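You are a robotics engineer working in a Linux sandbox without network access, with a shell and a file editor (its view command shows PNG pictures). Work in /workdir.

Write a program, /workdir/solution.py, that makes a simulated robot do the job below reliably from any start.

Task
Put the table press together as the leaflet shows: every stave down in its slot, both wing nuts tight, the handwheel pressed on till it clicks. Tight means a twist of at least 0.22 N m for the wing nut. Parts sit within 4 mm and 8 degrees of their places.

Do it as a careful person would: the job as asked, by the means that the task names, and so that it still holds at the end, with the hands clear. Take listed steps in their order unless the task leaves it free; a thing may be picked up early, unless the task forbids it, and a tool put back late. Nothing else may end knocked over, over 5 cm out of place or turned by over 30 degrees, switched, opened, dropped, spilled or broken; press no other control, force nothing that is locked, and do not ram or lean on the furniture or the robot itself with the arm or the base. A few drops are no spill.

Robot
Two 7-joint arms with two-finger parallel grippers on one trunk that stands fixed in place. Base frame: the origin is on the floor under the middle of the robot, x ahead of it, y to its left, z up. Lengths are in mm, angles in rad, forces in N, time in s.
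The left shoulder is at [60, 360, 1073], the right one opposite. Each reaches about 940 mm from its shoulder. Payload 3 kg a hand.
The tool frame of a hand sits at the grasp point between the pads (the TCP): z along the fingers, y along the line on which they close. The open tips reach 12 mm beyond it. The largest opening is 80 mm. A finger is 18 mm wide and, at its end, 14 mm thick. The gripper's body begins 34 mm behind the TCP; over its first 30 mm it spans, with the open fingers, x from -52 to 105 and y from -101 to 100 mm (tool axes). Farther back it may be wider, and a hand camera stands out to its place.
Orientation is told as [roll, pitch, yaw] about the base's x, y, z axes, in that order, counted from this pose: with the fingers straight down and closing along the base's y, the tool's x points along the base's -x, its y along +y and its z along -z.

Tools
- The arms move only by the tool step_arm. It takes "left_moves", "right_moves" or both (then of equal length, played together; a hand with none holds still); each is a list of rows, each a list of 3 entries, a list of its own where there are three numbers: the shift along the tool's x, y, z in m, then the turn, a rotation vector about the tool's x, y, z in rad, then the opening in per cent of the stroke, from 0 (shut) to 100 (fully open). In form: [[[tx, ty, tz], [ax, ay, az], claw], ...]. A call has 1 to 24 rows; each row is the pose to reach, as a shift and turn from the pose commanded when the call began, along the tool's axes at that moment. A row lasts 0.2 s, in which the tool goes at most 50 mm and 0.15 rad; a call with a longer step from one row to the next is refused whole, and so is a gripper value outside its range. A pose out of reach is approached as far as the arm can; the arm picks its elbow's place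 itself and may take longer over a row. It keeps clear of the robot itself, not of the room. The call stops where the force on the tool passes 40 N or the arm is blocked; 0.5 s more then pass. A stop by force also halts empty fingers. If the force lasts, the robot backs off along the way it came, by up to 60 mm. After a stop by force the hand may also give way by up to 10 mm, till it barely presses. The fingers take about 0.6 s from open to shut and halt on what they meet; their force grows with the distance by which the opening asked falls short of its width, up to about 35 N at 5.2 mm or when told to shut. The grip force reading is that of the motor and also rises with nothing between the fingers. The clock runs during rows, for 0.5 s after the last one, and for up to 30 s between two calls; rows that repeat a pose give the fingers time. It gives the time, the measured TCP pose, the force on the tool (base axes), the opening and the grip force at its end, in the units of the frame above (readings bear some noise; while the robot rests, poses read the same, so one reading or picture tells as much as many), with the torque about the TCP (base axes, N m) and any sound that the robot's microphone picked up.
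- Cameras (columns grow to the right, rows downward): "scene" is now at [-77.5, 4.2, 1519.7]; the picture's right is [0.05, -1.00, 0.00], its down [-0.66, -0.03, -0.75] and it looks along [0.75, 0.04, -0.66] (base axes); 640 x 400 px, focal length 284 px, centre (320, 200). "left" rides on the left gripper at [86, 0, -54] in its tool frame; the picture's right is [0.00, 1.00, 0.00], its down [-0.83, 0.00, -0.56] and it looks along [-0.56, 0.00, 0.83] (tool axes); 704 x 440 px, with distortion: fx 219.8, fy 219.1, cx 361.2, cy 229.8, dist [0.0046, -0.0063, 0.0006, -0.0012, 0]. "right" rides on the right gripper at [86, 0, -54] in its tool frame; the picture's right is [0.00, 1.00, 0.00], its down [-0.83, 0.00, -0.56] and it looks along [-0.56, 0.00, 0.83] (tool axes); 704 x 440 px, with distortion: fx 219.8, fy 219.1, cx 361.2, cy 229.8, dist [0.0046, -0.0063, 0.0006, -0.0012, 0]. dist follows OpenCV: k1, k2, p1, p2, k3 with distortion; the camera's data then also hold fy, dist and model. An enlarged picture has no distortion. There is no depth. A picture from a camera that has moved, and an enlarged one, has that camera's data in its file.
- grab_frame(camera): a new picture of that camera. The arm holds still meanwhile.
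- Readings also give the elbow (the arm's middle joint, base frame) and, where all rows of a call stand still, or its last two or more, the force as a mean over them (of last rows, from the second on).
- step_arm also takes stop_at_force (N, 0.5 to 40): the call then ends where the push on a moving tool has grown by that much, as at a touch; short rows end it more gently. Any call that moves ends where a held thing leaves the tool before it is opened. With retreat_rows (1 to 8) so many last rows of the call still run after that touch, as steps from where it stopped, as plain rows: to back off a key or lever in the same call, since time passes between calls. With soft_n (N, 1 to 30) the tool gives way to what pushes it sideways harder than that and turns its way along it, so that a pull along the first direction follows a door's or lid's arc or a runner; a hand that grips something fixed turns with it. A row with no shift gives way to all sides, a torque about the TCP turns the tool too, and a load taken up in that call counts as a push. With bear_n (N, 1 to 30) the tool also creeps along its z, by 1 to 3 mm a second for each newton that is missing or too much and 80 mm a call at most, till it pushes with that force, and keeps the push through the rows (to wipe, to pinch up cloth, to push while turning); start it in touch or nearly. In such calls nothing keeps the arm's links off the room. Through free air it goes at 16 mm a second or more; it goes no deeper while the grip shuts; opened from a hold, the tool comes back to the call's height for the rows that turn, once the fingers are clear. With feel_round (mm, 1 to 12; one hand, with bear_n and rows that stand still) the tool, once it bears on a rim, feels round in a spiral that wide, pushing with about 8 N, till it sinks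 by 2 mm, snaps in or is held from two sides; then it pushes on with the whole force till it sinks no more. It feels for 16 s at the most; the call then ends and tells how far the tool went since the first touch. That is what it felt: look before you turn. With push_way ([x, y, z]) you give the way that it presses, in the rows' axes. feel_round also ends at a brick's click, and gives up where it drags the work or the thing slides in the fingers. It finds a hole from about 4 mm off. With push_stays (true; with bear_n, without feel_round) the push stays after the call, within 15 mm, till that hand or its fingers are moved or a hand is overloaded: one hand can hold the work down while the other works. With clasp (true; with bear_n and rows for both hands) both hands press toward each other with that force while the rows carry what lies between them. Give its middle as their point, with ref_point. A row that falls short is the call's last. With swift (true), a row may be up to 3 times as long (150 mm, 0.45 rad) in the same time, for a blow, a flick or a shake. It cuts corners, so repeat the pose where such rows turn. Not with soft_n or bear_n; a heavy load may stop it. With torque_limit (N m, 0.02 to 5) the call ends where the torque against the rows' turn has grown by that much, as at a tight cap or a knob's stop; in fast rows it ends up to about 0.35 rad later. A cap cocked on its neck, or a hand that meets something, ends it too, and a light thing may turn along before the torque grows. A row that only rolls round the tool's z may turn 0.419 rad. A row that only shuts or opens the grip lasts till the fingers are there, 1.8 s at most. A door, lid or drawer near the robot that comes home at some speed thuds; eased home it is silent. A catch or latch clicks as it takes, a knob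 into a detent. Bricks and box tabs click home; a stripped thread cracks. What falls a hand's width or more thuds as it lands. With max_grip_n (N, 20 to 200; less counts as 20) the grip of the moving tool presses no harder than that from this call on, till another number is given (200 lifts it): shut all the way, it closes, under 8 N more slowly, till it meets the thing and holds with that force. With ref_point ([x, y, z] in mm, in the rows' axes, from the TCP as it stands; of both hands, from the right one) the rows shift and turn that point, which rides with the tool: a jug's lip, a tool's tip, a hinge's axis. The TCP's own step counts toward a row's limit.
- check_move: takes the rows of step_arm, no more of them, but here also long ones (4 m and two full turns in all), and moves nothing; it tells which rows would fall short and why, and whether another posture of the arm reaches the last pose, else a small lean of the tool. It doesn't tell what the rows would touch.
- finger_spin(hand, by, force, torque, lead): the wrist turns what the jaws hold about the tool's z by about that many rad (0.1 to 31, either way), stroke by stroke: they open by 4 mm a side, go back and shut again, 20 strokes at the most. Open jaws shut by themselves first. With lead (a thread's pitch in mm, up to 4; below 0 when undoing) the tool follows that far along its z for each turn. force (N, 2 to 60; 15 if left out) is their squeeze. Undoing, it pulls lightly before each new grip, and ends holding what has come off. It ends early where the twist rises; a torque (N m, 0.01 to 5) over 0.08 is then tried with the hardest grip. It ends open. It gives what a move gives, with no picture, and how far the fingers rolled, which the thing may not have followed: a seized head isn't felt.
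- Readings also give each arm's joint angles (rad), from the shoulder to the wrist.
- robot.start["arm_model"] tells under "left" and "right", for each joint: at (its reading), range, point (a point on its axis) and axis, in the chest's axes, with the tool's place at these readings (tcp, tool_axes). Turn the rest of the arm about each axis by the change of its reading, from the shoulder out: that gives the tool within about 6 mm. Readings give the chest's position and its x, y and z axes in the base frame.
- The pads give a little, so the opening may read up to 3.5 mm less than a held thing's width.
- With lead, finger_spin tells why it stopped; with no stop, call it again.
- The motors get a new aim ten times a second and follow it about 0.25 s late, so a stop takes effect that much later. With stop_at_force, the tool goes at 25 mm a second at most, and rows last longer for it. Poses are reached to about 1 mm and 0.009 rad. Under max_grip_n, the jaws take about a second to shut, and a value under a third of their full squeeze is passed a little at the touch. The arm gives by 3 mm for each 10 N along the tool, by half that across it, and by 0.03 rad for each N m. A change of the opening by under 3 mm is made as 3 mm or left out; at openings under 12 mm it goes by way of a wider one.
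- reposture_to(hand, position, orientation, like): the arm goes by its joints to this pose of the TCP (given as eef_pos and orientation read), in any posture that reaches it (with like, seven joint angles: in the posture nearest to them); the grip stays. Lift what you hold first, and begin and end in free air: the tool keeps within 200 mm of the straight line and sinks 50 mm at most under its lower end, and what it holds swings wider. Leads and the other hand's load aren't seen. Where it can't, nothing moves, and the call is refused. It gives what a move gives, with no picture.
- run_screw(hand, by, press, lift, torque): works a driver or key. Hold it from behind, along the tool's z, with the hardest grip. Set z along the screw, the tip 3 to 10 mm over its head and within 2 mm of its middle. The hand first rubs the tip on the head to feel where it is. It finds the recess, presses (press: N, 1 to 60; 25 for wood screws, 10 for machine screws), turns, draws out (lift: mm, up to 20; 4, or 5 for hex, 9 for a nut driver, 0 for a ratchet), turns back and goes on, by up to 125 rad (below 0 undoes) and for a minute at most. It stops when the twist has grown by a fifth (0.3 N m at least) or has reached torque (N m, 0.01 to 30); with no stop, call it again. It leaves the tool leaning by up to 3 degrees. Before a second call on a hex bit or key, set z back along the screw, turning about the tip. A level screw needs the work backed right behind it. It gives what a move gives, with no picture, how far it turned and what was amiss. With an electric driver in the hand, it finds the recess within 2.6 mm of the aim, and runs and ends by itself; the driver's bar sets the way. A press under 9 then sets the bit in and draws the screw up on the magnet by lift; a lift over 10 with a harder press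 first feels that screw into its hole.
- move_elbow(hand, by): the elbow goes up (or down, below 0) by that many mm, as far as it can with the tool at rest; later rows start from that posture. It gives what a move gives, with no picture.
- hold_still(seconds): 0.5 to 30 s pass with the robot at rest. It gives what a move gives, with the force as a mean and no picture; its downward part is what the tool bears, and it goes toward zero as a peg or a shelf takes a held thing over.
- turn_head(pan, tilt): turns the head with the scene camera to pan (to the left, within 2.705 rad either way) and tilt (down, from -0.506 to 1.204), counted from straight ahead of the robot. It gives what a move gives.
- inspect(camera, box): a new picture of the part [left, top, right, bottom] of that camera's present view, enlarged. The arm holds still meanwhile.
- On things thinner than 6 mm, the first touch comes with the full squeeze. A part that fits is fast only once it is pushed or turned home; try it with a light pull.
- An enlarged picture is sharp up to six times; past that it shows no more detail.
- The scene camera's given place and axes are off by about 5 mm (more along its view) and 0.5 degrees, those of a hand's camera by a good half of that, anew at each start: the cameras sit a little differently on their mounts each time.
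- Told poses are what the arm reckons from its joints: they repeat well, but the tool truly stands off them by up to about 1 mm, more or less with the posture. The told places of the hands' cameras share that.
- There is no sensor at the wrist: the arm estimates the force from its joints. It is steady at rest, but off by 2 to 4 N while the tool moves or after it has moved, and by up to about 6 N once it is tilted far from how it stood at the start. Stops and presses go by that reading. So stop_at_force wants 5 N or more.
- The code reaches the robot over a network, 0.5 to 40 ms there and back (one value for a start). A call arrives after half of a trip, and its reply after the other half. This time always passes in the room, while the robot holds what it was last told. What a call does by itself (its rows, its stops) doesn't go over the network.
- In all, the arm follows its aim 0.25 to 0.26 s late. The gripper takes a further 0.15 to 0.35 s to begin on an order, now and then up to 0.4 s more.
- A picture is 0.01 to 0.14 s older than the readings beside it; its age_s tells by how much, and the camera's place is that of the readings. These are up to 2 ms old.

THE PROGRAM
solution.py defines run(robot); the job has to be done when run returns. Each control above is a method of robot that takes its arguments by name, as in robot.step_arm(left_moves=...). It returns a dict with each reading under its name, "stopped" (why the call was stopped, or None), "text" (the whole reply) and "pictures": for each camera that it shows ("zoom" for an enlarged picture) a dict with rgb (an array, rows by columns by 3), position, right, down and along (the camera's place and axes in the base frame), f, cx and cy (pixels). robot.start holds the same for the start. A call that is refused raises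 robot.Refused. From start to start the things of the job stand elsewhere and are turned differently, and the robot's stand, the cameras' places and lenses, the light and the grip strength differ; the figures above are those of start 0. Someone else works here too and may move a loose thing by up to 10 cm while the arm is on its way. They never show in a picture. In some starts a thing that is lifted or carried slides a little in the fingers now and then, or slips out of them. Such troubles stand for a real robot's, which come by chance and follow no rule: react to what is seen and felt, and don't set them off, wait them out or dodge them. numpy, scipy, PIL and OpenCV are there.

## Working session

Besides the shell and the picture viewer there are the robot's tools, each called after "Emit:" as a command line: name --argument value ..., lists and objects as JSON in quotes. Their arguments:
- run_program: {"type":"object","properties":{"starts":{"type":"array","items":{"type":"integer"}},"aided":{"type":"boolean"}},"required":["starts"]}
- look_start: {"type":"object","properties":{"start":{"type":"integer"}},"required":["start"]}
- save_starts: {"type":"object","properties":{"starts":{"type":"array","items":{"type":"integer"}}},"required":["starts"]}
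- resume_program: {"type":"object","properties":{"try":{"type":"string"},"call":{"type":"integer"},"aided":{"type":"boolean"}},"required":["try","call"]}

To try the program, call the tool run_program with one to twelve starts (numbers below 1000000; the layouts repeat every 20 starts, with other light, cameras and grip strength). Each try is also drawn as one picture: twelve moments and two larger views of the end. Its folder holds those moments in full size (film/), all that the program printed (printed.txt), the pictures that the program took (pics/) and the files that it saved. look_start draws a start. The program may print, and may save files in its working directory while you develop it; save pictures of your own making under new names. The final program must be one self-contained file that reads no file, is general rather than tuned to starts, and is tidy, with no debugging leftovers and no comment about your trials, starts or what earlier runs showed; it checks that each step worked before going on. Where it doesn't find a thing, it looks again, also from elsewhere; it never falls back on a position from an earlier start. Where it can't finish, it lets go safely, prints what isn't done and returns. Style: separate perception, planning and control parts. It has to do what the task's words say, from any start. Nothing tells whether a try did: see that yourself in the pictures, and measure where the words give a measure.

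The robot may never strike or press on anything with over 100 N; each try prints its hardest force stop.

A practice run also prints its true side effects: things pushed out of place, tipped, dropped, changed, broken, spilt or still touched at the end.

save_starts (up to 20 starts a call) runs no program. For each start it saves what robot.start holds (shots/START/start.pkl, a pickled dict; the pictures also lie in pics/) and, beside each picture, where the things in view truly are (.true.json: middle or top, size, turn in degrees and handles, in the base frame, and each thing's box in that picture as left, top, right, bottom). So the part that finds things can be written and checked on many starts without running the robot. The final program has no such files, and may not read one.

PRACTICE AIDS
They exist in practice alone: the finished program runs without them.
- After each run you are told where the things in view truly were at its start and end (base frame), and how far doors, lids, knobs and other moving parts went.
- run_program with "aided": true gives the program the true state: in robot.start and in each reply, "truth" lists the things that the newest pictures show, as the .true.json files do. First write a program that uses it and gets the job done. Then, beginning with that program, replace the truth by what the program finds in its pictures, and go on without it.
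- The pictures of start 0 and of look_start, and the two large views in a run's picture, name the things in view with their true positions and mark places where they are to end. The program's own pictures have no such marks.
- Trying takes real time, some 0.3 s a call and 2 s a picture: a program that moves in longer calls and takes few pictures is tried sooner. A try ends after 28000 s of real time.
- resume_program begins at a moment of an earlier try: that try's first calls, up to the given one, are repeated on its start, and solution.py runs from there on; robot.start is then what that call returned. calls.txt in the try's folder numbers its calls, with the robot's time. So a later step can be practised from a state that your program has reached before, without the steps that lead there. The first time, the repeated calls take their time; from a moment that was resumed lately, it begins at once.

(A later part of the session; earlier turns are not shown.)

```bash
cd /workdir; cat src/b_perception.py
```

```text
# =============================================================================
# Perception: models are laid over enlarged pictures, edge on edge
# =============================================================================

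CAMERA_IN_TOOL = pose((86, 0, -54), Rotation.from_matrix(
    np.c_[(0, 1, 0), (-0.8268, 0, -0.5625), (-0.5625, 0, 0.8268)]).as_matrix())
ANGLE_BINS = 8
STAVE_TINT = (0.28, 0.30)   # log(red / green) and log(green / blue), beyond those of the table
STAVE_BODY = np.array(list(product((-10, 0, 10), (-2.5, 2.5), np.linspace(3, 97, 12))))


def camera_pose(picture):
    axes = np.c_[picture["right"], picture["down"], picture["along"]]
    return pose(picture["position"], Rotation.from_matrix(axes).as_matrix())


def direction_bins(runs):
    return np.round(np.arctan2(runs[..., 1], runs[..., 0]) * ANGLE_BINS / math.pi).astype(int) % ANGLE_BINS


class View:
    """A picture, the place of its camera, and the things that may hide others in it."""

    def __init__(self, picture, mount, screens):
        self.told = camera_pose(picture)
        self.at = self.told @ mount
        self.focal = picture["f"]
        self.centre = np.array([picture["cx"], picture["cy"]]) - 0.5
        self.image = cv2.GaussianBlur(picture["rgb"].astype(np.float32), (0, 0), 1.0)
        self.size = np.array(self.image.shape[1::-1])
        self.screens = screens
        self.spreads = {}

    def project(self, points):
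        local = (points - self.at[:3, 3]) @ self.at[:3, :3]
        return local[..., :2] / np.maximum(local[..., 2:], 1.0) * self.focal + self.centre

    def holds(self, pixels, border=4):
        return ((pixels > border) & (pixels < self.size - border)).all(-1)

    def pixels_per_mm(self, point):
        return self.focal / max((point - self.at[:3, 3]) @ self.at[:3, 2], 1.0)

    def unhidden(self, points, things):
        eye = self.at[:3, 3]
        free = np.ones(len(points), bool)
        for thing in things:
            back = inverse(thing.at)
            free &= ~thing.shape.hides(carry(back, points), carry(back, eye))
        return free

    def screens_of(self, thing):
        return [other for other in self.screens if not other.astray and other not in (thing, *thing.includes)]

    def edges_of(self, thing, at, alone=False):
        """Points and directions of the edges that the camera would see with the thing at this pose."""
        points, ways, rods = np.split(thing.shape.edges, [3, 6], 1)
        points, ways = carry(at, points), ways @ at[:3, :3].T
        points = points + rods * unit(np.cross(ways, points - self.at[:3, 3]))
        keep = self.holds(self.project(points)) | alone
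        points, ways = points[keep], ways[keep]
        keep = self.unhidden(points, [Thing(thing.shape, at)] + ([] if alone else self.screens_of(thing)))
        return points[keep], ways[keep]

    @cached_property
    def slopes(self):
        """For each of several directions, how clearly an edge runs that way at each pixel."""
        dx, dy = (cv2.Sobel(self.image, cv2.CV_32F, k, 1 - k) / 4 for k in (1, 0))
        xx, yy, xy = (dx * dx).sum(2), (dy * dy).sum(2), (dx * dy).sum(2)
        power = np.hypot(xx - yy, 2 * xy) + 1e-6
        clear = power / (power + self.faint ** 2 * 4)
        angles = np.arange(ANGLE_BINS) * 2 * math.pi / ANGLE_BINS
        return [clear * np.maximum(((yy - xx) * math.cos(a) - 2 * xy * math.sin(a)) / power, 0) ** 3
                for a in angles]

    def overlook(self, things):
        """Wipes out the slopes that these things account for, and those as weak as the ripples of a glare."""
        steps = cv2.morphologyEx(self.image, cv2.MORPH_GRADIENT, np.ones((3, 3), np.uint8))
        bold = np.clip(np.linalg.norm(steps, axis=2) / (np.linalg.norm(self.image, axis=2) + 9) / 0.04 - 0.75, 0, 1)
        self.slopes = [slope * bold for slope in self.slopes]
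        for thing in things:
            points, ways = self.edges_of(thing, thing.at)
            strokes = self.project(points[:, None] + ways[:, None] * [[-6], [6]])
            bins = direction_bins(strokes[:, 1] - strokes[:, 0])
            width = int(np.clip(2.6 * self.pixels_per_mm(thing.place), 3, 15))
            for k, slope in enumerate(self.slopes):
                alike = strokes[np.abs(wrap(bins - k, ANGLE_BINS)) <= 1]
                cv2.polylines(slope, list(alike.round().astype(np.int32)), False, 0, width)
        self.spreads = {}

    @cached_property
    def faint(self):
        """The step in colour over two pixels below which an edge is lost in the grain."""
        steps = np.linalg.norm(self.image[::3, 2::3] - self.image[::3, :-2:3], axis=2)
        return max(1.5, 2.0 * float(np.percentile(steps, 35)))

    def likeness(self, pixels, runs, reach, shown=1.0):
        """For sets of pixels: how clearly edges run these ways within reach of them."""
        size = 2 * max(step for step in (0, 1, 2, 3, 4, 6, 9, 13, 19, 28) if step <= 1.1 * reach) + 1
        if size not in self.spreads:
            disc = cv2.getStructuringElement(cv2.MORPH_ELLIPSE, (size, size))
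            maps = np.stack([cv2.blur(cv2.dilate(m.astype(np.float32), disc), (size, size)) for m in self.slopes])
            self.spreads = dict(list(self.spreads.items())[-3:])
            self.spreads[size] = np.pad(maps - 0.5 * maps.mean(0), ((0, 0), (1, 1), (1, 1)))
        spots = np.clip(np.round(pixels).astype(int) + 1, 0, self.size + 1)
        return (self.spreads[size][direction_bins(runs), spots[..., 1], spots[..., 0]] * shown).mean(-1)

    def scores(self, thing, at, shifts, step, bare=None):
        """How well the thing fits the picture after each of these shifts, which lie a step apart."""
        points, ways = self.edges_of(thing, at, alone=True)
        every = len(points) // 91 + 1
        points, ways = points[::every], ways[::every]
        pixels = self.project(points + shifts[:, None])
        return self.likeness(pixels, self.project(points + ways) - self.project(points),
                             0.5 * step * min(self.pixels_per_mm(np.r_[at[:2, 3], TABLE]), 12),
                             1.0 if bare is None else self.read(bare, pixels))

    @cached_property
    def ground(self):
        """For every fourth pixel of every fourth row, the point of the table's plane that lies behind it."""
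        grid = np.stack(np.meshgrid(*(np.arange(0, n, 4) for n in self.size)), -1)
        rays = np.dstack([(grid - self.centre) / self.focal, np.ones(grid.shape[:2])]) @ self.at[:3, :3].T
        return self.at[:3, 3] + rays * (TABLE - self.at[2, 3]) / np.minimum(rays[..., 2:], -1e-3)

    def bare(self, things):
        """A small picture that tells where none of these things is seen."""
        free = self.unhidden(self.ground.reshape(-1, 3), things).reshape(self.ground.shape[:2])
        return cv2.erode(free.astype(np.uint8), np.ones((3, 3), np.uint8))

    def read(self, small, pixels):
        """The values of a small picture at these pixels; 0 outside it."""
        spots = np.clip(pixels, 0, self.size - 1).astype(int) // 4
        return small[spots[..., 1], spots[..., 0]] * self.holds(pixels, 0)

    def wood(self, known):
        """A small picture: 1 where it shows a stave's tint that no known thing explains, -1 where it shows no stave."""
        logs, bare = np.log(self.image[::4, ::4] + 6), self.bare(known) > 0
        tints, ahead = logs[..., :2] - logs[..., 1:], self.ground[..., 0] - known[0].place[0]
        table = bare & (ahead > TABLE_FRONT) & (ahead < 150)
        usual = np.median(tints[table] if table.any() else tints[0], 0)
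        unlike = np.linalg.norm(tints - usual - STAVE_TINT, axis=2)
        wooden = [thing for thing in known if thing.shape in (STAVE, HEAD, BOARD, LEAFLET)]
        return np.where(unlike < 0.13, self.bare(wooden), 0).astype(int) - (unlike > np.where(bare, 0.13, 0.35))

    def votes(self, wood, points, thing):
        """What such a picture tells of points at which a stave may be; 0 for those that are hidden."""
        return self.read(wood, self.project(points)) * self.unhidden(points, self.screens_of(thing))

    def nearest_edges(self, pixels, along, reach):
        """How far to the side of each pixel the likeliest edge lies, and how strong that is."""
        across = np.c_[-along[:, 1], along[:, 0]]
        steps = np.arange(-math.ceil(reach) - 1, math.ceil(reach) + 1.1, 0.5)
        profile = 0
        for k in (-2, 0, 2):
            spots = (pixels + k * along)[:, None] + steps[:, None] * across[:, None]
            profile += cv2.remap(self.image, spots.astype(np.float32), None, cv2.INTER_LINEAR,
                                 borderMode=cv2.BORDER_REPLICATE) / 3
        rise = np.linalg.norm(profile[:, 2:] - profile[:, :-2], axis=2)
        before, here, after, steps = rise[:, :-2], rise[:, 1:-1], rise[:, 2:], steps[2:-2]
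        peaks = (here >= after) & (here > before) & (here > self.faint / 2)
        merit = peaks * np.sqrt(here) * np.exp(-0.5 * (steps / (0.6 * reach)) ** 2)
        best = np.arange(len(pixels)), merit.argmax(1)
        bend = np.minimum(before[best] - 2 * here[best] + after[best], -1e-6)
        offset = steps[best[1]] + np.clip(0.25 * (before[best] - after[best]) / bend, -0.5, 0.5)
        return offset, here[best] * peaks[best] / self.faint


@dataclass
class Match:
    """A pose found for a thing; support is the share of its visible edge points that the picture bears out."""
    at: np.ndarray
    support: float = 0.0
    count: int = 0
    strain: float = 0.0


def moved(at, twist, frame):
    """The pose after a shift twist[:3] and a turn twist[3:], both in the given frame."""
    return frame @ pose(twist[:3], Rotation.from_rotvec(twist[3:]).as_matrix()) @ inverse(frame) @ at


def sweep(views, thing, frame, middle, spans, keep):
    """Tries a grid of twists around the middle one; gives the best few and the grid's half steps."""
    at = moved(thing.at, middle, frame)
    sights = [(view, *view.edges_of(thing, at)) for view in views]
    sights = [sight for sight in sights if len(sight[1]) >= 8]
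    if not sights:
        return [middle], np.zeros(6)
    arms = carry(inverse(frame), np.vstack([sight[1] for sight in sights])) - middle[:3]
    levers = np.r_[1, 1, 1, np.sqrt((arms ** 2).sum(1).mean() - (arms ** 2).mean(0))]
    step = 0.8
    while np.prod(2 * np.round(spans * levers / step) + 1) > 5000:
        step *= 1.15
    counts = np.round(spans * levers / step).astype(int)
    axes = [np.arange(-n, n + 1) * step / lever for n, lever in zip(counts, levers)]
    twists = middle + np.stack(np.meshgrid(*axes), -1).reshape(-1, 6)
    turns = frame[:3, :3] @ Rotation.from_rotvec(twists[:, 3:]).as_matrix()
    scores, best = 0, []
    for view, points, ways in sights:
        strokes = np.stack([points, points + ways])[:, ::math.ceil(len(points) / 160)]
        first, second = (view.project(ends @ turns.transpose(0, 2, 1) + carry(frame, twists[:, None, :3]))
                         for ends in carry(inverse(frame) @ thing.at @ inverse(at), strokes))
        reach = 0.5 * step * view.pixels_per_mm(points.mean(0))
        scores += view.likeness(first, second - first, reach) * len(points) / len(arms)
    while len(best) < keep and scores.max() > -1:
        best.append(twists[scores.argmax()])
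        scores[(np.abs(twists - best[-1]) * levers).max(1) < 2.5 * step] = -1
    return best, np.where(counts > 0, step / levers, 0) * (step > 1.6)


def edge_equations(view, thing, at, frame, reach_mm):
    """Edge offsets in pixels, their weights, and how they change with twists of the thing and the camera."""
    points, ways = view.edges_of(thing, at)
    if len(points) < 6:
        return np.zeros(0), np.zeros(0), np.zeros((0, 12))
    pixels = view.project(points)
    along = unit(view.project(points + ways) - pixels)
    reach = np.clip(reach_mm * view.pixels_per_mm(points.mean(0)), 2.0, 24.0)
    offsets, strength = view.nearest_edges(pixels, along, reach)
    weights = np.minimum(strength / 3, 1) / (1 + (offsets / (0.35 * reach)) ** 2) ** 2
    seen = carry(inverse(view.at), points)
    across = np.c_[-along[:, 1], along[:, 0]]
    pull = np.c_[across, -(across * seen[:, :2]).sum(1) / seen[:, 2]] * view.focal / seen[:, 2:]
    push = pull @ view.at[:3, :3].T @ frame[:3, :3]
    slopes = np.c_[push, np.cross(carry(inverse(frame), points), push), -pull, -np.cross(seen, pull)]
    return offsets, weights, slopes


def refine(views, thing, frame, twist, spans, reaches=(2.0, 1.5, 1.2, 0.9, 0.7, 0.7)):
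    """Draws the model's edges onto the pictures', against springs that hold it to the expected pose."""
    def equations(reach):
        at, pivot = moved(thing.at, twist, frame), shifted(frame, frame[:3, :3] @ twist[:3])
        return map(np.concatenate, zip(*(edge_equations(view, thing, at, pivot, reach) for view in views)))

    springs = np.diag((2 / spans) ** 2)
    for offsets, weights, slopes in map(equations, reaches):
        scaled = slopes[:, :6].T * weights / 4
        twist = twist + np.linalg.solve(scaled @ slopes[:, :6] + springs, scaled @ offsets - springs @ twist)
    _, weights, _ = equations(1.6)
    support = float(np.mean(np.minimum(weights / 0.5, 1))) if len(weights) else 0.0
    return Match(moved(thing.at, twist, frame), support, len(weights), float(((twist / spans) ** 2).sum()))


def match(views, thing, spans, frame=None, keep=3):
    """Finds the thing within these spans (3 shifts, 3 turns, in its own or the given frame) of its pose."""
    frame = thing.at if frame is None else frame
    spans = np.array(spans, float)
    starts, finer = sweep(views, thing, frame, np.zeros(6), spans, keep)
    while finer.any():
        found = [sweep(views, thing, frame, start, finer, 1) for start in starts]
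        starts, finer = [f[0][0] for f in found], found[0][1]
    matches = [refine(views, thing, frame, start, spans) for start in [np.zeros(6)] + starts]
    return max(matches, key=lambda m: (m.support - 0.04 * m.strain) * min(m.count, 0.8 * matches[0].count + 1))


def match_edge_on(view, stave, tool):
    """A stave in the fingers shows its narrow side: how far it has slid along its length, and little else."""
    def fit(at):
        return refine([view], Thing(STAVE, at, includes=(stave,)), pose(tool[:3, 3], at[:3, :3]), np.zeros(6),
                      np.array([0.3, 1.0, 1.0, 0.02, 0.003, 0.01]), (1.2, 0.9, 0.7, 0.7))

    def tints(at):
        spots = np.clip(view.project(carry(at, side)), 0, view.size - 1).astype(int)
        return np.diff(np.log(view.image[spots[:, 1], spots[:, 0]] + 1))

    eye = carry(inverse(stave.at), view.at[:3, 3])
    side = np.linspace(*((math.copysign(STAVE_HALF[0], eye[0]), 0, z) for z in (1.5, 98.5)), 98)
    aside = max((0, -1.2, 1.2, -2.4, 2.4), key=lambda y: fit(stave.at @ upright(y=y)).support - 0.03 * abs(y))
    slides = np.arange(-24, 29, 1.5)
    found = [fit(stave.at @ upright(y=aside, z=-by)) for by in slides]
    unmoved, far = found[np.abs(slides).argmin()], np.abs(slides) > 4
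< truncated lines 274-282 >
... fingers: where it was, unless the picture clearly shows that it has slid."""
    if thing.shape is STAVE and abs(thing.at[:3, 1] @ tool[:3, 1]) > 0.7:
        return match_edge_on(view, thing, tool)
    spin, swing = 0.01 if thing.shape.symmetry == ROUND else 0.08, min(12 / thing.shape.radius, 0.4)
    found = match([view], thing, (3, 0.7, 3, 0.025, 0.06, spin), tool)
    for spans in ((14, 1, 20, 0.03, 0.35, spin), (5, 2, 7, swing, swing, swing)):
        slid = match([view], thing, spans, tool) if found.support < 0.8 else found
        found = slid if slid.support > found.support + 0.1 else found
    if thing.shape.symmetry > 2:
        found.at = found.at @ upright(yaw=-yaw_of(inverse(thing.at) @ found.at))
    return found


def rests_of(shape, turns, *lies):
    """The poses in which a shape may rest on a level top: upright, or laid over by these rotations."""
    return [upright(yaw=yaw * DEG) @ (np.eye(4) if lie is None else shape.lying(lie))
            for lie in lies for yaw in turns]


RESTS = {shape.name: rests_of(shape, turns, None) for shape, turns in (
    (BASE, range(-15, 16, 5)), (RACK, range(-50, 51, 5)), (BOARD, range(-54, 55, 6)), (LEAFLET, range(-24, 25, 2)),
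    (PLATE, [0]), (HOOP, [0]), (WASHER, [0]), (WHEEL, range(0, 60, 15)), (HEAD, range(0, 180, 5)),
    (NUT, range(0, 180, 15)), (STAVE, range(0, 180, 15)))}
RESTS[STAVE.name] += rests_of(STAVE, range(0, 180, 5), turn("x", 90 * DEG), turn("y", 90 * DEG))
RESTS[NUT.name] += rests_of(NUT, range(0, 360, 15), turn("x", 124 * DEG),
                            *(turn("y", roll * DEG) @ turn("x", 90 * DEG) for roll in (-17, 17)))


def tiles_of(area, size):
    """The middles of the tiles, at most so wide, that cover an area; and the tiles' half sizes."""
    marks = [np.linspace(a, b, 2 * math.ceil((b - a) / size) + 1) for a, b in area]
    return [np.array([x, y, TABLE]) for x, y in product(*(m[1::2] for m in marks))], [m[1] - m[0] for m in marks]


def search(view, thing, area, step=6.0):
    """Scores the places on an area of the bare table for a thing; gives the best of each tile and rest."""
    bare = view.bare(view.screens_of(thing))
    middles, halves = tiles_of(area, 130)
    shifts = np.stack(np.meshgrid(*(np.arange(-half, half, step) for half in halves), 0), -1).reshape(-1, 3)
    for middle, rest in product(middles, RESTS[thing.shape.name]):
        scale = view.pixels_per_mm(middle)
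        if scale < 12 and view.holds(view.project(middle), -60 * scale):
            scores = view.scores(thing, shifted(rest, middle), shifts, step, bare)
            yield scores.max(), shifted(rest, middle + shifts[scores.argmax()]), [view]


def distinct(hits, thing, count, apart):
    """The best few hits that differ from one another, each as a thing at that pose and its views."""
    chosen = []
    for _, at, views in sorted(hits, key=lambda hit: -hit[0]):
        guess = Thing(thing.shape, at, includes=(thing, *thing.includes))
        if all(np.linalg.norm(guess.centre - other.centre) + 3 * apart * angle_between(at, other.at) > apart
               for other, _ in chosen):
            chosen.append((guess, views))
        if len(chosen) == count:
            break
    return chosen


def find(thing, looks):
    """Matches, the best first, for a thing that may be anywhere on the areas that these views show."""
    hits = [hit for view, area in looks for hit in search(view, thing, area)]
    matches = [match(views, guess, (7, 7, 2, 0.01, 0.01, 0.1), pose(guess.centre), keep=1)
               for guess, views in distinct(hits, thing, 6, 20)]
    return sorted([Match(thing.at), *matches], key=lambda m: -m.support * m.count ** 0.5)


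TIPS = Rotation.from_rotvec([np.zeros(3)] + [
    angle * DEG * turn("z", heading * DEG)[:, 0] for angle in (6, 12, 20, 30, 42, 56, 70) for heading in range(0, 360, 45)
]).as_matrix()


def landings(shape, things, middle, half, step):
    """How a part may lie on a tile with the things on it: at each spot, tipped so that its centre is lowest.

    Gives poses with the part's centre at the origin, each with the places for that centre.
    """
    count = math.ceil((half + shape.radius) / step) + 1
    marks = np.arange(-count, count + 1) * step
    grid = np.stack(np.meshgrid(marks, marks, 0, indexing="ij"), -1).reshape(-1, 3)
    relief = np.max([np.full(len(grid), TABLE)] + [
        thing.place[2] + thing.shape.tops(carry(inverse(level(thing.at)), middle + grid), step / 2) for thing in things], 0)
    spots = np.flatnonzero(np.abs(grid).max(1) <= half)
    balls = shape.balls[::math.ceil(len(shape.balls) / 130)]
    for rest in RESTS[shape.name]:
        heading = turn("z", math.atan2(*(rest[1::-1, 2] + 0.01 * rest[1::-1, 0])))
        rotations = heading @ TIPS @ heading.T @ rest[:3, :3]
        heights = np.array([
            (relief[spots[:, None] + np.round(arms[:, :2] / step).astype(int) @ (len(marks), 1)]
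             - arms[:, 2] + balls[:, 3]).max(1) for arms in (balls[:, :3] - shape.centre) @ rotations.transpose(0, 2, 1)])
        lowest = (heights + 0.3 * (np.arange(len(TIPS)) > 0)[:, None]).argmin(0)
        flat = TABLE + carry(rest, shape.centre)[2]
        for k, height, kept in [(k, heights[k], lowest == k) for k in np.unique(lowest)] + [
                (0, np.full(len(spots), flat), (lowest > 0) | (heights[0] > flat + 2))]:
            if kept.any():
                yield pose(-rotations[k] @ shape.centre, rotations[k]), np.c_[(middle + grid[spots])[:, :2], height][kept]


def landing_hits(views, thing, known, area, step=4.0):
    """Poses, with scores, in which a part may have landed on an area."""
    middles, halves = tiles_of(area, 135)
    for middle in middles:
        for at, places in landings(thing.shape, known, middle, max(halves), step):
            usual = np.median(places, 0)
            scores = sum(view.scores(thing, shifted(at, usual), places - usual, step) for view in views)
            yield scores.max(), shifted(at, places[scores.argmax()]), views


def stave_hits(views, woods, thing, area, step=4.0):
    """Poses, with scores, in which a stave fills the space where the views agree on its tint."""
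    low = np.array([area[0][0] - 60, area[1][0] - 60, TABLE - 2 * step])
    sizes = np.ceil(np.array([np.ptp(area[0]) + 120, np.ptp(area[1]) + 120, 170]) / step).astype(int)
    cells = low + step * np.indices(sizes).reshape(3, -1).T
    votes = np.array([view.read(wood, view.project(cells)) for view, wood in zip(views, woods)])
    seeds = np.flatnonzero(((votes > 0).sum(0) > 1) & (cells[:, 2] >= TABLE))
    votes[:, seeds] = [view.votes(wood, cells[seeds], thing) for view, wood in zip(views, woods)]
    worth = np.maximum((votes > 0).sum(0) ** 2 - 5 * (votes < 0).sum(0), -2) - 20 * (cells[:, 2] < TABLE) - 0.5
    body, chance = STAVE_BODY - STAVE.centre, np.random.default_rng(0)

    def score(centres, turns):
        spots = np.round((centres[:, None] + body @ turns.as_matrix().transpose(0, 2, 1) - low) / step).astype(int)
        return worth[np.ravel_multi_index(spots.T, sizes, mode="clip")].mean(0)

    if not (worth > 1).any():
        return []
    centres = chance.choice(cells[worth > 1], 20000, p=worth[worth > 1] / worth[worth > 1].sum())
    turns = Rotation.from_quat(chance.normal(size=(len(centres), 4)))
    best = np.argsort(-score(centres, turns))[:300]
    centres, turns = centres[best], turns[best]
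    for spread in np.geomspace(8, 1, 60):
        twists = chance.normal(size=(len(centres), 6)) * (0.4, 0.4, 1, 0.01, 0.01, 0.06) * spread
        tries = centres + turns.apply(twists[:, :3]), turns * Rotation.from_rotvec(twists[:, 3:])
        better = (score(*tries) > score(centres, turns))[:, None]
        centres = np.where(better, tries[0], centres)
        turns = Rotation.from_quat(np.where(better, tries[1].as_quat(), turns.as_quat()))
    return [(value, pose(centre, rotation) @ pose(-STAVE.centre), views)
            for value, centre, rotation in zip(score(centres, turns), centres, turns.as_matrix())]


def settled(shape, at):
    """A measured pose; if it is next to one of rest on the table, then that."""
    at = at @ STAVE_FLIPPED if shape is STAVE and at[2, 2] < 0 else at
    rest = max(RESTS[shape.name], key=lambda rest: rest[2, :3] @ at[2, :3])
    swing = Rotation.align_vectors([UP], [at[:3, :3] @ rest[2, :3]])[0]
    flat = shifted(shape.lying(swing.as_matrix() @ at[:3, :3]), (*carry(at, shape.centre)[:2], TABLE))
    return flat if swing.magnitude() < 5 * DEG and abs((flat - at)[2] @ np.r_[shape.centre, 1]) < 3.5 else at


def find_fallen(thing, views, area, likely):
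    """The best match for a part that may lie anyhow on an area or on the things there, or at a likely pose."""
    known = views[0].screens_of(thing)
    for view in views:
        view.overlook(known)
    swing, woods = min(7 / thing.shape.radius, 0.35), []
    if thing.shape is STAVE:
        spans, woods = (6, 6, 7, swing, swing, 0.45), [view.wood(known) for view in views]
        best = distinct(stave_hits(views, woods, thing, area), thing, 3, 12)
        guesses = [replace(guess, at=at) for guess, _ in best for at in spun(guess.at, 8)[:4]]
    else:
        spans = (4, 4, 5, swing, swing, swing)
        guesses = [guess for guess, _ in distinct(landing_hits(views, thing, known, area), thing, 14, 12)]
    guesses += [guess for guess, _ in distinct([(0, at, views) for at in likely], thing, len(likely), 3)]
    matches = [match(views, guess, spans, pose(guess.centre, guess.at[:3, :3]), keep=1) for guess in guesses]
    for found in matches if woods else ():
        tints = [view.votes(wood, carry(found.at, STAVE_BODY), thing) for view, wood in zip(views, woods)]
        found.support += 0.4 * (np.mean(tints) - 0.35)

    def clarity(found):
        total = 0.0
        for view in views:
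            points, ways = view.edges_of(thing, found.at)
            if len(points):
                pixels, reach = view.project(points), 0.8 * view.pixels_per_mm(points[0])
                total += len(points) * view.likeness(pixels, view.project(points + ways) - pixels, reach)
        return total / (found.count + 1)

    best = max(matches, key=lambda m: clarity(m) * math.sqrt(m.count) * max(m.support, 0), default=Match(thing.at))
    return replace(best, at=settled(thing.shape, best.at), support=min(best.support, clarity(best) + 0.2))


def calibrate(views, thing, close_up):
    """The pose of a fixed thing that a hand's camera saw in several views, and how that camera sits on its mount.

    The close-up shows the hand's own pads.  The unknowns are twists: of the thing, of the mount,
    and for each view a small one for the arm's own error.
    """
    pads = Thing(PADS, close_up.told @ inverse(CAMERA_IN_TOOL))
    close_up.screens = []
    shift = (pads.at - match([close_up], pads, (8, 8, 8, 0.001, 0.001, 0.001)).at)[:3, 3] @ close_up.told[:3, :3]
    mount, wobbles = np.r_[shift, 0, 0, 0], np.zeros((len(views), 6))
    for view in views:
        view.at = view.told @ pose(shift)
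    at = match(views[:1], thing, (36, 36, 3, 0.01, 0.01, 0.06)).at
    starts = [match([view], replace(thing, at=at), (7, 7, 4, 0.01, 0.01, 0.04)).at for view in views]
    springs = np.diag(np.r_[[10.0] * 3, 0.002, 0.002, 0.1, [3.0] * 3, [0.005] * 3,
                            np.tile([0.3] * 3 + [0.0007] * 3, len(views))] ** -2.0)
    for reach in (None, 1.5, 1.0, 0.7, 0.7, 0.7):
        close_up.at = moved(close_up.told, mount, close_up.told)
        offsets, weights, slopes = edge_equations(close_up, pads, pads.at, pads.at, 0.7)
        blocks = [(offsets, weights / 4, np.pad(slopes[:, 6:], ((0, 0), (6, wobbles.size))))]
        for k, view in enumerate(views):
            view.at = moved(view.told, mount + wobbles[k], view.told)
            offsets, weights, slopes = edge_equations(view, thing, at if reach else starts[k], at, reach or 0.7)
            if not reach:
                gap = inverse(at) @ starts[k]
                offsets = offsets + slopes[:, :6] @ np.r_[gap[:3, 3], Rotation.from_matrix(gap[:3, :3]).as_rotvec()]
            blocks.append((offsets, weights, np.c_[slopes, np.kron(np.eye(len(views))[k], slopes[:, 6:])]))
        offsets, weights, slopes = map(np.concatenate, zip(*blocks))
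        strain = np.r_[0, 0, 0, Rotation.from_matrix(at[:3, :3]).as_rotvec()[:2], 0, mount, wobbles.ravel()]
        scaled = slopes.T * weights / 4
        step = np.linalg.solve(scaled @ slopes + springs, scaled @ offsets - springs @ strain)
        at, mount, wobbles = moved(at, step[:6], at), mount + step[6:12], wobbles + step[12:].reshape(-1, 6)
    return at, moved(np.eye(4), mount, np.eye(4))


class Bench:
    """What stands on the table, as it was last seen."""

    def __init__(self):
        self.things = []

    def all(self, shape):
        return [thing for thing in self.things if thing.shape is shape]

    def one(self, shape):
        return self.all(shape)[0]

    @property
    def base(self):
        return self.one(BASE)

    def loose(self):
        return [thing for thing in self.things if not thing.holder and thing.shape not in (BASE, LEAFLET)]

    def held_by(self, holder):
        return [thing for thing in self.things if thing.holder is holder]

    def seats(self, shape):
        """The holders that take parts of a shape, each with a pose for one."""
        seats = [(self.base, self.base.at @ place) for _, kind, place in STEPS if kind is shape]
        return seats + [(self.one(RACK), self.one(RACK).at @ place) for place in RACK_PLACES if shape is STAVE]

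    def seated(self, shape, place):
        """The part that sits at a place of the base, if there is one."""
        return next((part for part in self.held_by(self.base)
                     if part.shape is shape and part.sits_in(self.base.at @ place)), None)

    def lodge(self, part, at):
        """Notes where a part was seen, and what holds it there.  The handwheel is held only once it has clicked."""
        part.at, part.holder, part.astray = at, None, False
        for holder, seat in self.seats(part.shape):
            if part.sits_in(seat) and part.shape is not WHEEL:
                part.at, part.holder = seat if holder.shape is RACK else at, holder

    def add(self, shape, at):
        holder = Thing(shape, at)
        self.things += [holder] + [Thing(part, at @ place, holder) for part, place in STOCK.get(shape, ())]

    def put(self, thing, at):
        """Notes a thing's new pose; what it holds goes along."""
        change = at @ inverse(thing.at)
        for other in [thing, *self.held_by(thing)]:
            other.at = change @ other.at

    def whole(self, thing):
        """A rack or board together with the parts on it; any other thing by itself."""
        if thing.shape not in STOCK:
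            return thing
        parts = self.held_by(thing)
        shape = thing.shape.joined([(part.shape, inverse(thing.at) @ part.at) for part in parts])
        return Thing(shape, thing.at, includes=(thing, *parts))
```

```bash
cd /workdir; grep -E "plan |see base|see rack|sink" runs/039_start114/printed.txt | cut -c1-150 | sed -n '8,75p'; grep -h -E "calib" runs/037*/printed.txt runs/039*/printed.txt runs/036*/printed.txt| cut -c1-150
```

```text
[40] plan left strainer plate at [728.8 442.5] h26 tilt 10 lean 0 cost 10 0s
[55]   see base d[-0.1 -0.5  0.3]r[ 0.  -0.  -0.1] s=0.98 n=201
[58]   sink True [1.  0.1 0.3]
[64] plan right stave at [659.9 185.5] h85 tilt 20 lean 12 cost 33 7s
[70]   see rack d[ 0.4  0.  -0.5]r[-0.1 -0.   0.2] s=0.83 n=628
[72]   see rack d[0.2 0.  0.3]r[-0.1 -0.1  0. ] s=0.82 n=531
[82]   see base d[0.1 1.3 0.4]r[-0.  -0.1  0. ] s=0.88 n=308
[85]   sink False [ 1.5  1.  -1.3]
[93] plan left stave at [706.5 187.6] h77 tilt 0 lean 27 cost 36 13s
[99]   see rack d[ 0.  -0.2  0. ]r[-0.  -0.  -0.2] s=0.84 n=572
[101]   see rack d[ 0.2 -0.3  0.5]r[ 0.1 -0.1  0. ] s=0.87 n=474
[111]   see base d[0.3 0.1 0.5]r[-0. -0. -0.] s=0.95 n=250
[114]   sink True [ 1.2  0.8 -0.3]
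[121] plan left stave at [704.4 233.2] h77 tilt 0 lean 27 cost 29 14s
[124]   see rack d[ 0.2 -0.2  0.2]r[-0. -0. -0.] s=0.85 n=503
[126]   see rack d[-0.4 -0.1 -0.3]r[ 0. -0.  0.] s=0.87 n=475
[136]   see base d[ 0.6 -0.6  0.2]r[ 0. -0. -0.] s=0.96 n=157
[139]   sink True [ 1.8 -0.2 -0.8]
[146] plan right stave at [614.5 183.5] h77 tilt 5 lean 27 cost 30 9s
[152]   see rack d[-0.1  0.1 -0.4]r[-0.  -0.   0.2] s=0.81 n=578
[154]   see rack d[0.1 0.4 0.2]r[ 0.  -0.1  0.1] s=0.82 n=461
[164]   see base d[-0.4  0.5  0.3]r[-0.1 -0.   0.1] s=0.92 n=214
[167]   sink False [ 0.8  1.4 -1.3]
[174] plan left stave at [658.6 231.4] h77 tilt 5 lean 27 cost 30 10s
[180]   see rack d[ 0.1 -1.3  0.4]r[0.  0.1 0. ] s=0.79 n=506
[182]   see rack d[-0.   0.2  0.4]r[0. 0. 0.] s=0.81 n=430
[192]   see base d[ 0.  -0.8  0.5]r[ 0.1 -0.  -0.1] s=0.91 n=183
[195]   sink False [ 0.8 -1.5 -1.3]
[202] plan right stave at [612.8 228. ] h77 tilt 60 lean 0 cost 32 59s
[209]   see rack d[0.4 3.3 0.4]r[-0.  -0.1  0.4] s=0.78 n=461
[211]   see rack d[-0.  -0.9 -0.1]r[ 0.  -0.1 -0.1] s=0.81 n=404
[221]   see base d[-0.6  1.4 -0.1]r[-0.1 -0.   0.1] s=0.71 n=240
[224]   sink True [0.2 0.3 0.1]
[230] plan right stave at [610.9 277. ] h77 tilt 60 lean 0 cost 33 35s
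[233]   see rack d[ 1.1 -0.5  0.1]r[-0.1 -0.1 -0. ] s=0.82 n=376
[235]   see rack d[-0.7 -0.1  0.7]r[-0.  -0.1 -0.1] s=0.80 n=308
[245]   see base d[ 0.5  1.3 -0. ]r[-0.  -0.1  0.2] s=0.69 n=208
[248]   sink True [ 0.7 -0.3  0.5]
[254] plan left stave at [703.8 281.2] h77 tilt 5 lean 0 cost 11 1s
[261]   see rack d[-1.6 -2.6  0. ]r[-0.   0.1 -0.4] s=0.81 n=362
[263]   see rack d[ 0.1 -0.1 -0.1]r[0.  0.  0.1] s=0.82 n=329
[274]   see base d[-0.1 -0.5 -0.1]r[ 0.  -0.  -0.1] s=0.88 n=167
[277]   sink True [1.1 0.3 0.5]
[283] plan left stave at [656.6 276.2] h77 tilt 15 lean 0 cost 14 1s
[287]   see rack d[-0.2 -0.  -0.2]r[0. 0. 0.] s=0.83 n=330
[289]   see rack d[ 0.4 -0.2  0.2]r[-0.  0. -0.] s=0.77 n=318
[299]   see base d[ 0.  -0.3  0.3]r[ 0. -0. -0.] s=0.79 n=149
[302]   sink True [-0.3  0.5 -0.9]
[308] plan left stave at [700.3 324.2] h77 tilt 0 lean 0 cost 8 0s
[311]   see rack d[0.2 0.2 0.1]r[ 0.  0. -0.] s=0.82 n=231
[313]   see rack d[ 0.  -0.2  0.3]r[-0.1 -0.   0. ] s=0.82 n=228
[323]   see base d[-0.4 -0.1 -0.2]r[ 0. -0. -0.] s=0.84 n=133
[326]   sink True [ 0.9 -0.2  0. ]
[332] plan left stave at [654.6 322.3] h77 tilt 0 lean 0 cost 8 0s
[335]   see rack d[-0.6  0.1  0. ]r[0.1 0.  0.1] s=0.85 n=231
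[337]   see rack d[ 0.5 -0.3  0.3]r[-0.1  0.  -0.1] s=0.83 n=223
[351]   see rack d[-0.1  1.9  0.6]r[-0.  -0.2 -0.1] s=0.70 n=227
[383] plan right stave at [679.6  72.9] h88 tilt 63 lean 0 cost 22 RELAY w25 [612.2 228.4 747.7]r[0.  0.1 2.6] 2s
[402]   see rack d[-0.2  0.   0.2]r[ 0. -0. -0.] s=0.36 n=100
[404]   sink True [ 0.3 -3.1 19. ]
[408]   sink True [-0.2 -0.7 16.9]
[412]   sink True [-0.3  1.2 17. ]
[416]   sink True [-0.2 -1.3 17.1]
[420]   sink True [-0.1  0.3 16.9]
[424]   sink True [ 0.6 -0.4 16.9]
[433]   see rack d[0.  0.  0.1]r[ 0. -0.  0.] s=0.36 n=98
[435]   sink True [-0.  -3.5 20.9]
[439]   sink True [-0.2 -0.3 16.7]
[17] calib [789.4 -51.4 740.3]r[-0.   0.  -0.1] [ 0.3 -2.6  0.8]r[ 0.  -0.1 -0.1]
[35] calib [789.6 -49.6 739.5]r[-0.   0.  -0.1] [ 0.9 -4.5 -0.1]r[ 0.2  0.  -0.2]
[32] calib [790.6  -0.2 739.8]r[-0.   0.  -0.2] [-1.2 -3.2  1.4]r[-0.   0.1  0. ]
[50] calib [789.9   0.2 739. ]r[0.  0.  0.1] [ 1.2 -1.1  5.2]r[-0.1  0.1  0.1]
[17] calib [790.6 -48.7 740.3]r[ 0.1 -0.1  0.1] [-3.1  1.5 10.7]r[-0.1 -0.3  0. ]
[35] calib [790.6 -49.4 739.3]r[-0.  -0.   0.1] [-0.5 -0.3  2.6]r[0.1 0.1 0. ]
[17] calib [791.7  -1.7 739.6]r[-0.1 -0.1  0.3] [-1.2  1.4 -6. ]r[0.1 0.  0.3]
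[35] calib [789.7   0.2 739.1]r[ 0.  -0.1 -0. ] [ 1.3  0.7 -0. ]r[-0.2 -0.1  0. ]
[17] calib [790.2 100.  740.9]r[ 0.1 -0.  -0. ] [ 0.7 -1.   3.9]r[ 0.1  0.1 -0. ]
[35] calib [789.3  99.5 739.5]r[-0. -0.  0.] [-0.9  0.8  0.7]r[ 0.1  0.1 -0.1]
[17] calib [ 788.8 -100.2  739.7]r[0.  0.1 0.1] [ 0.  -0.6 -0.2]r[-0.  -0.   0.1]
[35] calib [789.4 -99.6 739.2]r[-0.  -0.   0.1] [-1.  -1.2  3.6]r[0.2 0.1 0.1]
[17] calib [790.2  48.8 740. ]r[-0.   0.  -0.2] [-1.1  0.9  1.7]r[-0.1 -0.   0.1]
[35] calib [789.9  48.9 740. ]r[-0.1 -0.1  0.1] [-2.  -2.5 -6.6]r[ 0.1 -0.1  0.1]
[17] calib [ 791.4 -101.5  740.5]r[-0.  -0.1 -0.3] [-0.2 -2.9  0.8]r[ 0.3 -0.2  0.1]
[35] calib [ 789.4 -101.1  740.3]r[-0.  -0.  -0.1] [-2.9 -0.   1.7]r[-0.3 -0.1  0. ]
[17] calib [791.1 -99.3 741. ]r[ 0.  -0.1  0.1] [-0.6 -0.8 -2.5]r[-0.  -0.3 -0.2]
[35] calib [790.5 -99.3 739.2]r[ 0.  -0.   0.1] [0.8 0.3 1.8]r[ 0.   0.1 -0. ]
[17] calib [791.4  50.  740.7]r[ 0.  -0.1  0.1] [-1.9  0.6  2.9]r[ 0.2 -0.2  0. ]
[35] calib [790.3  49.9 739.5]r[-0.  -0.1  0.1] [1.5 0.2 0. ]r[ 0.3  0.2 -0.1]
[47] calib [790.6  -0.2 739.8]r[-0.   0.  -0.2] [-1.  -3.2  1.4]r[0.  0.  0.1]
[65] calib [790.    0.1 739.1]r[-0.  -0.   0.2] [ 1.1 -1.1  5.2]r[-0.1  0.1  0.1]
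[17] calib [792.2  -2.1 739.7]r[-0.1 -0.1  0.2] [-1.3  1.7 -5.8]r[0.2 0.  0.3]
[35] calib [789.7   0.3 738.9]r[ 0.  -0.1 -0. ] [ 1.2  0.7 -0. ]r[-0.2 -0.  -0. ]
[17] calib [790.2  99.8 740.7]r[ 0.  -0.  -0.1] [ 0.8 -1.1  4. ]r[0.1 0.  0. ]
[35] calib [789.3  99.3 739.5]r[-0.  -0.  -0.1] [-0.8  0.9  0.7]r[ 0.1  0.1 -0.1]
[17] calib [ 791.  -100.7  740.3]r[ 0. -0. -0.] [-0.6 -2.9  0.8]r[0.3 0.  0. ]
[35] calib [ 791.2 -100.1  739.7]r[-0.  -0.1  0. ] [-3.   0.3  2.6]r[-0.4 -0.  -0. ]
```

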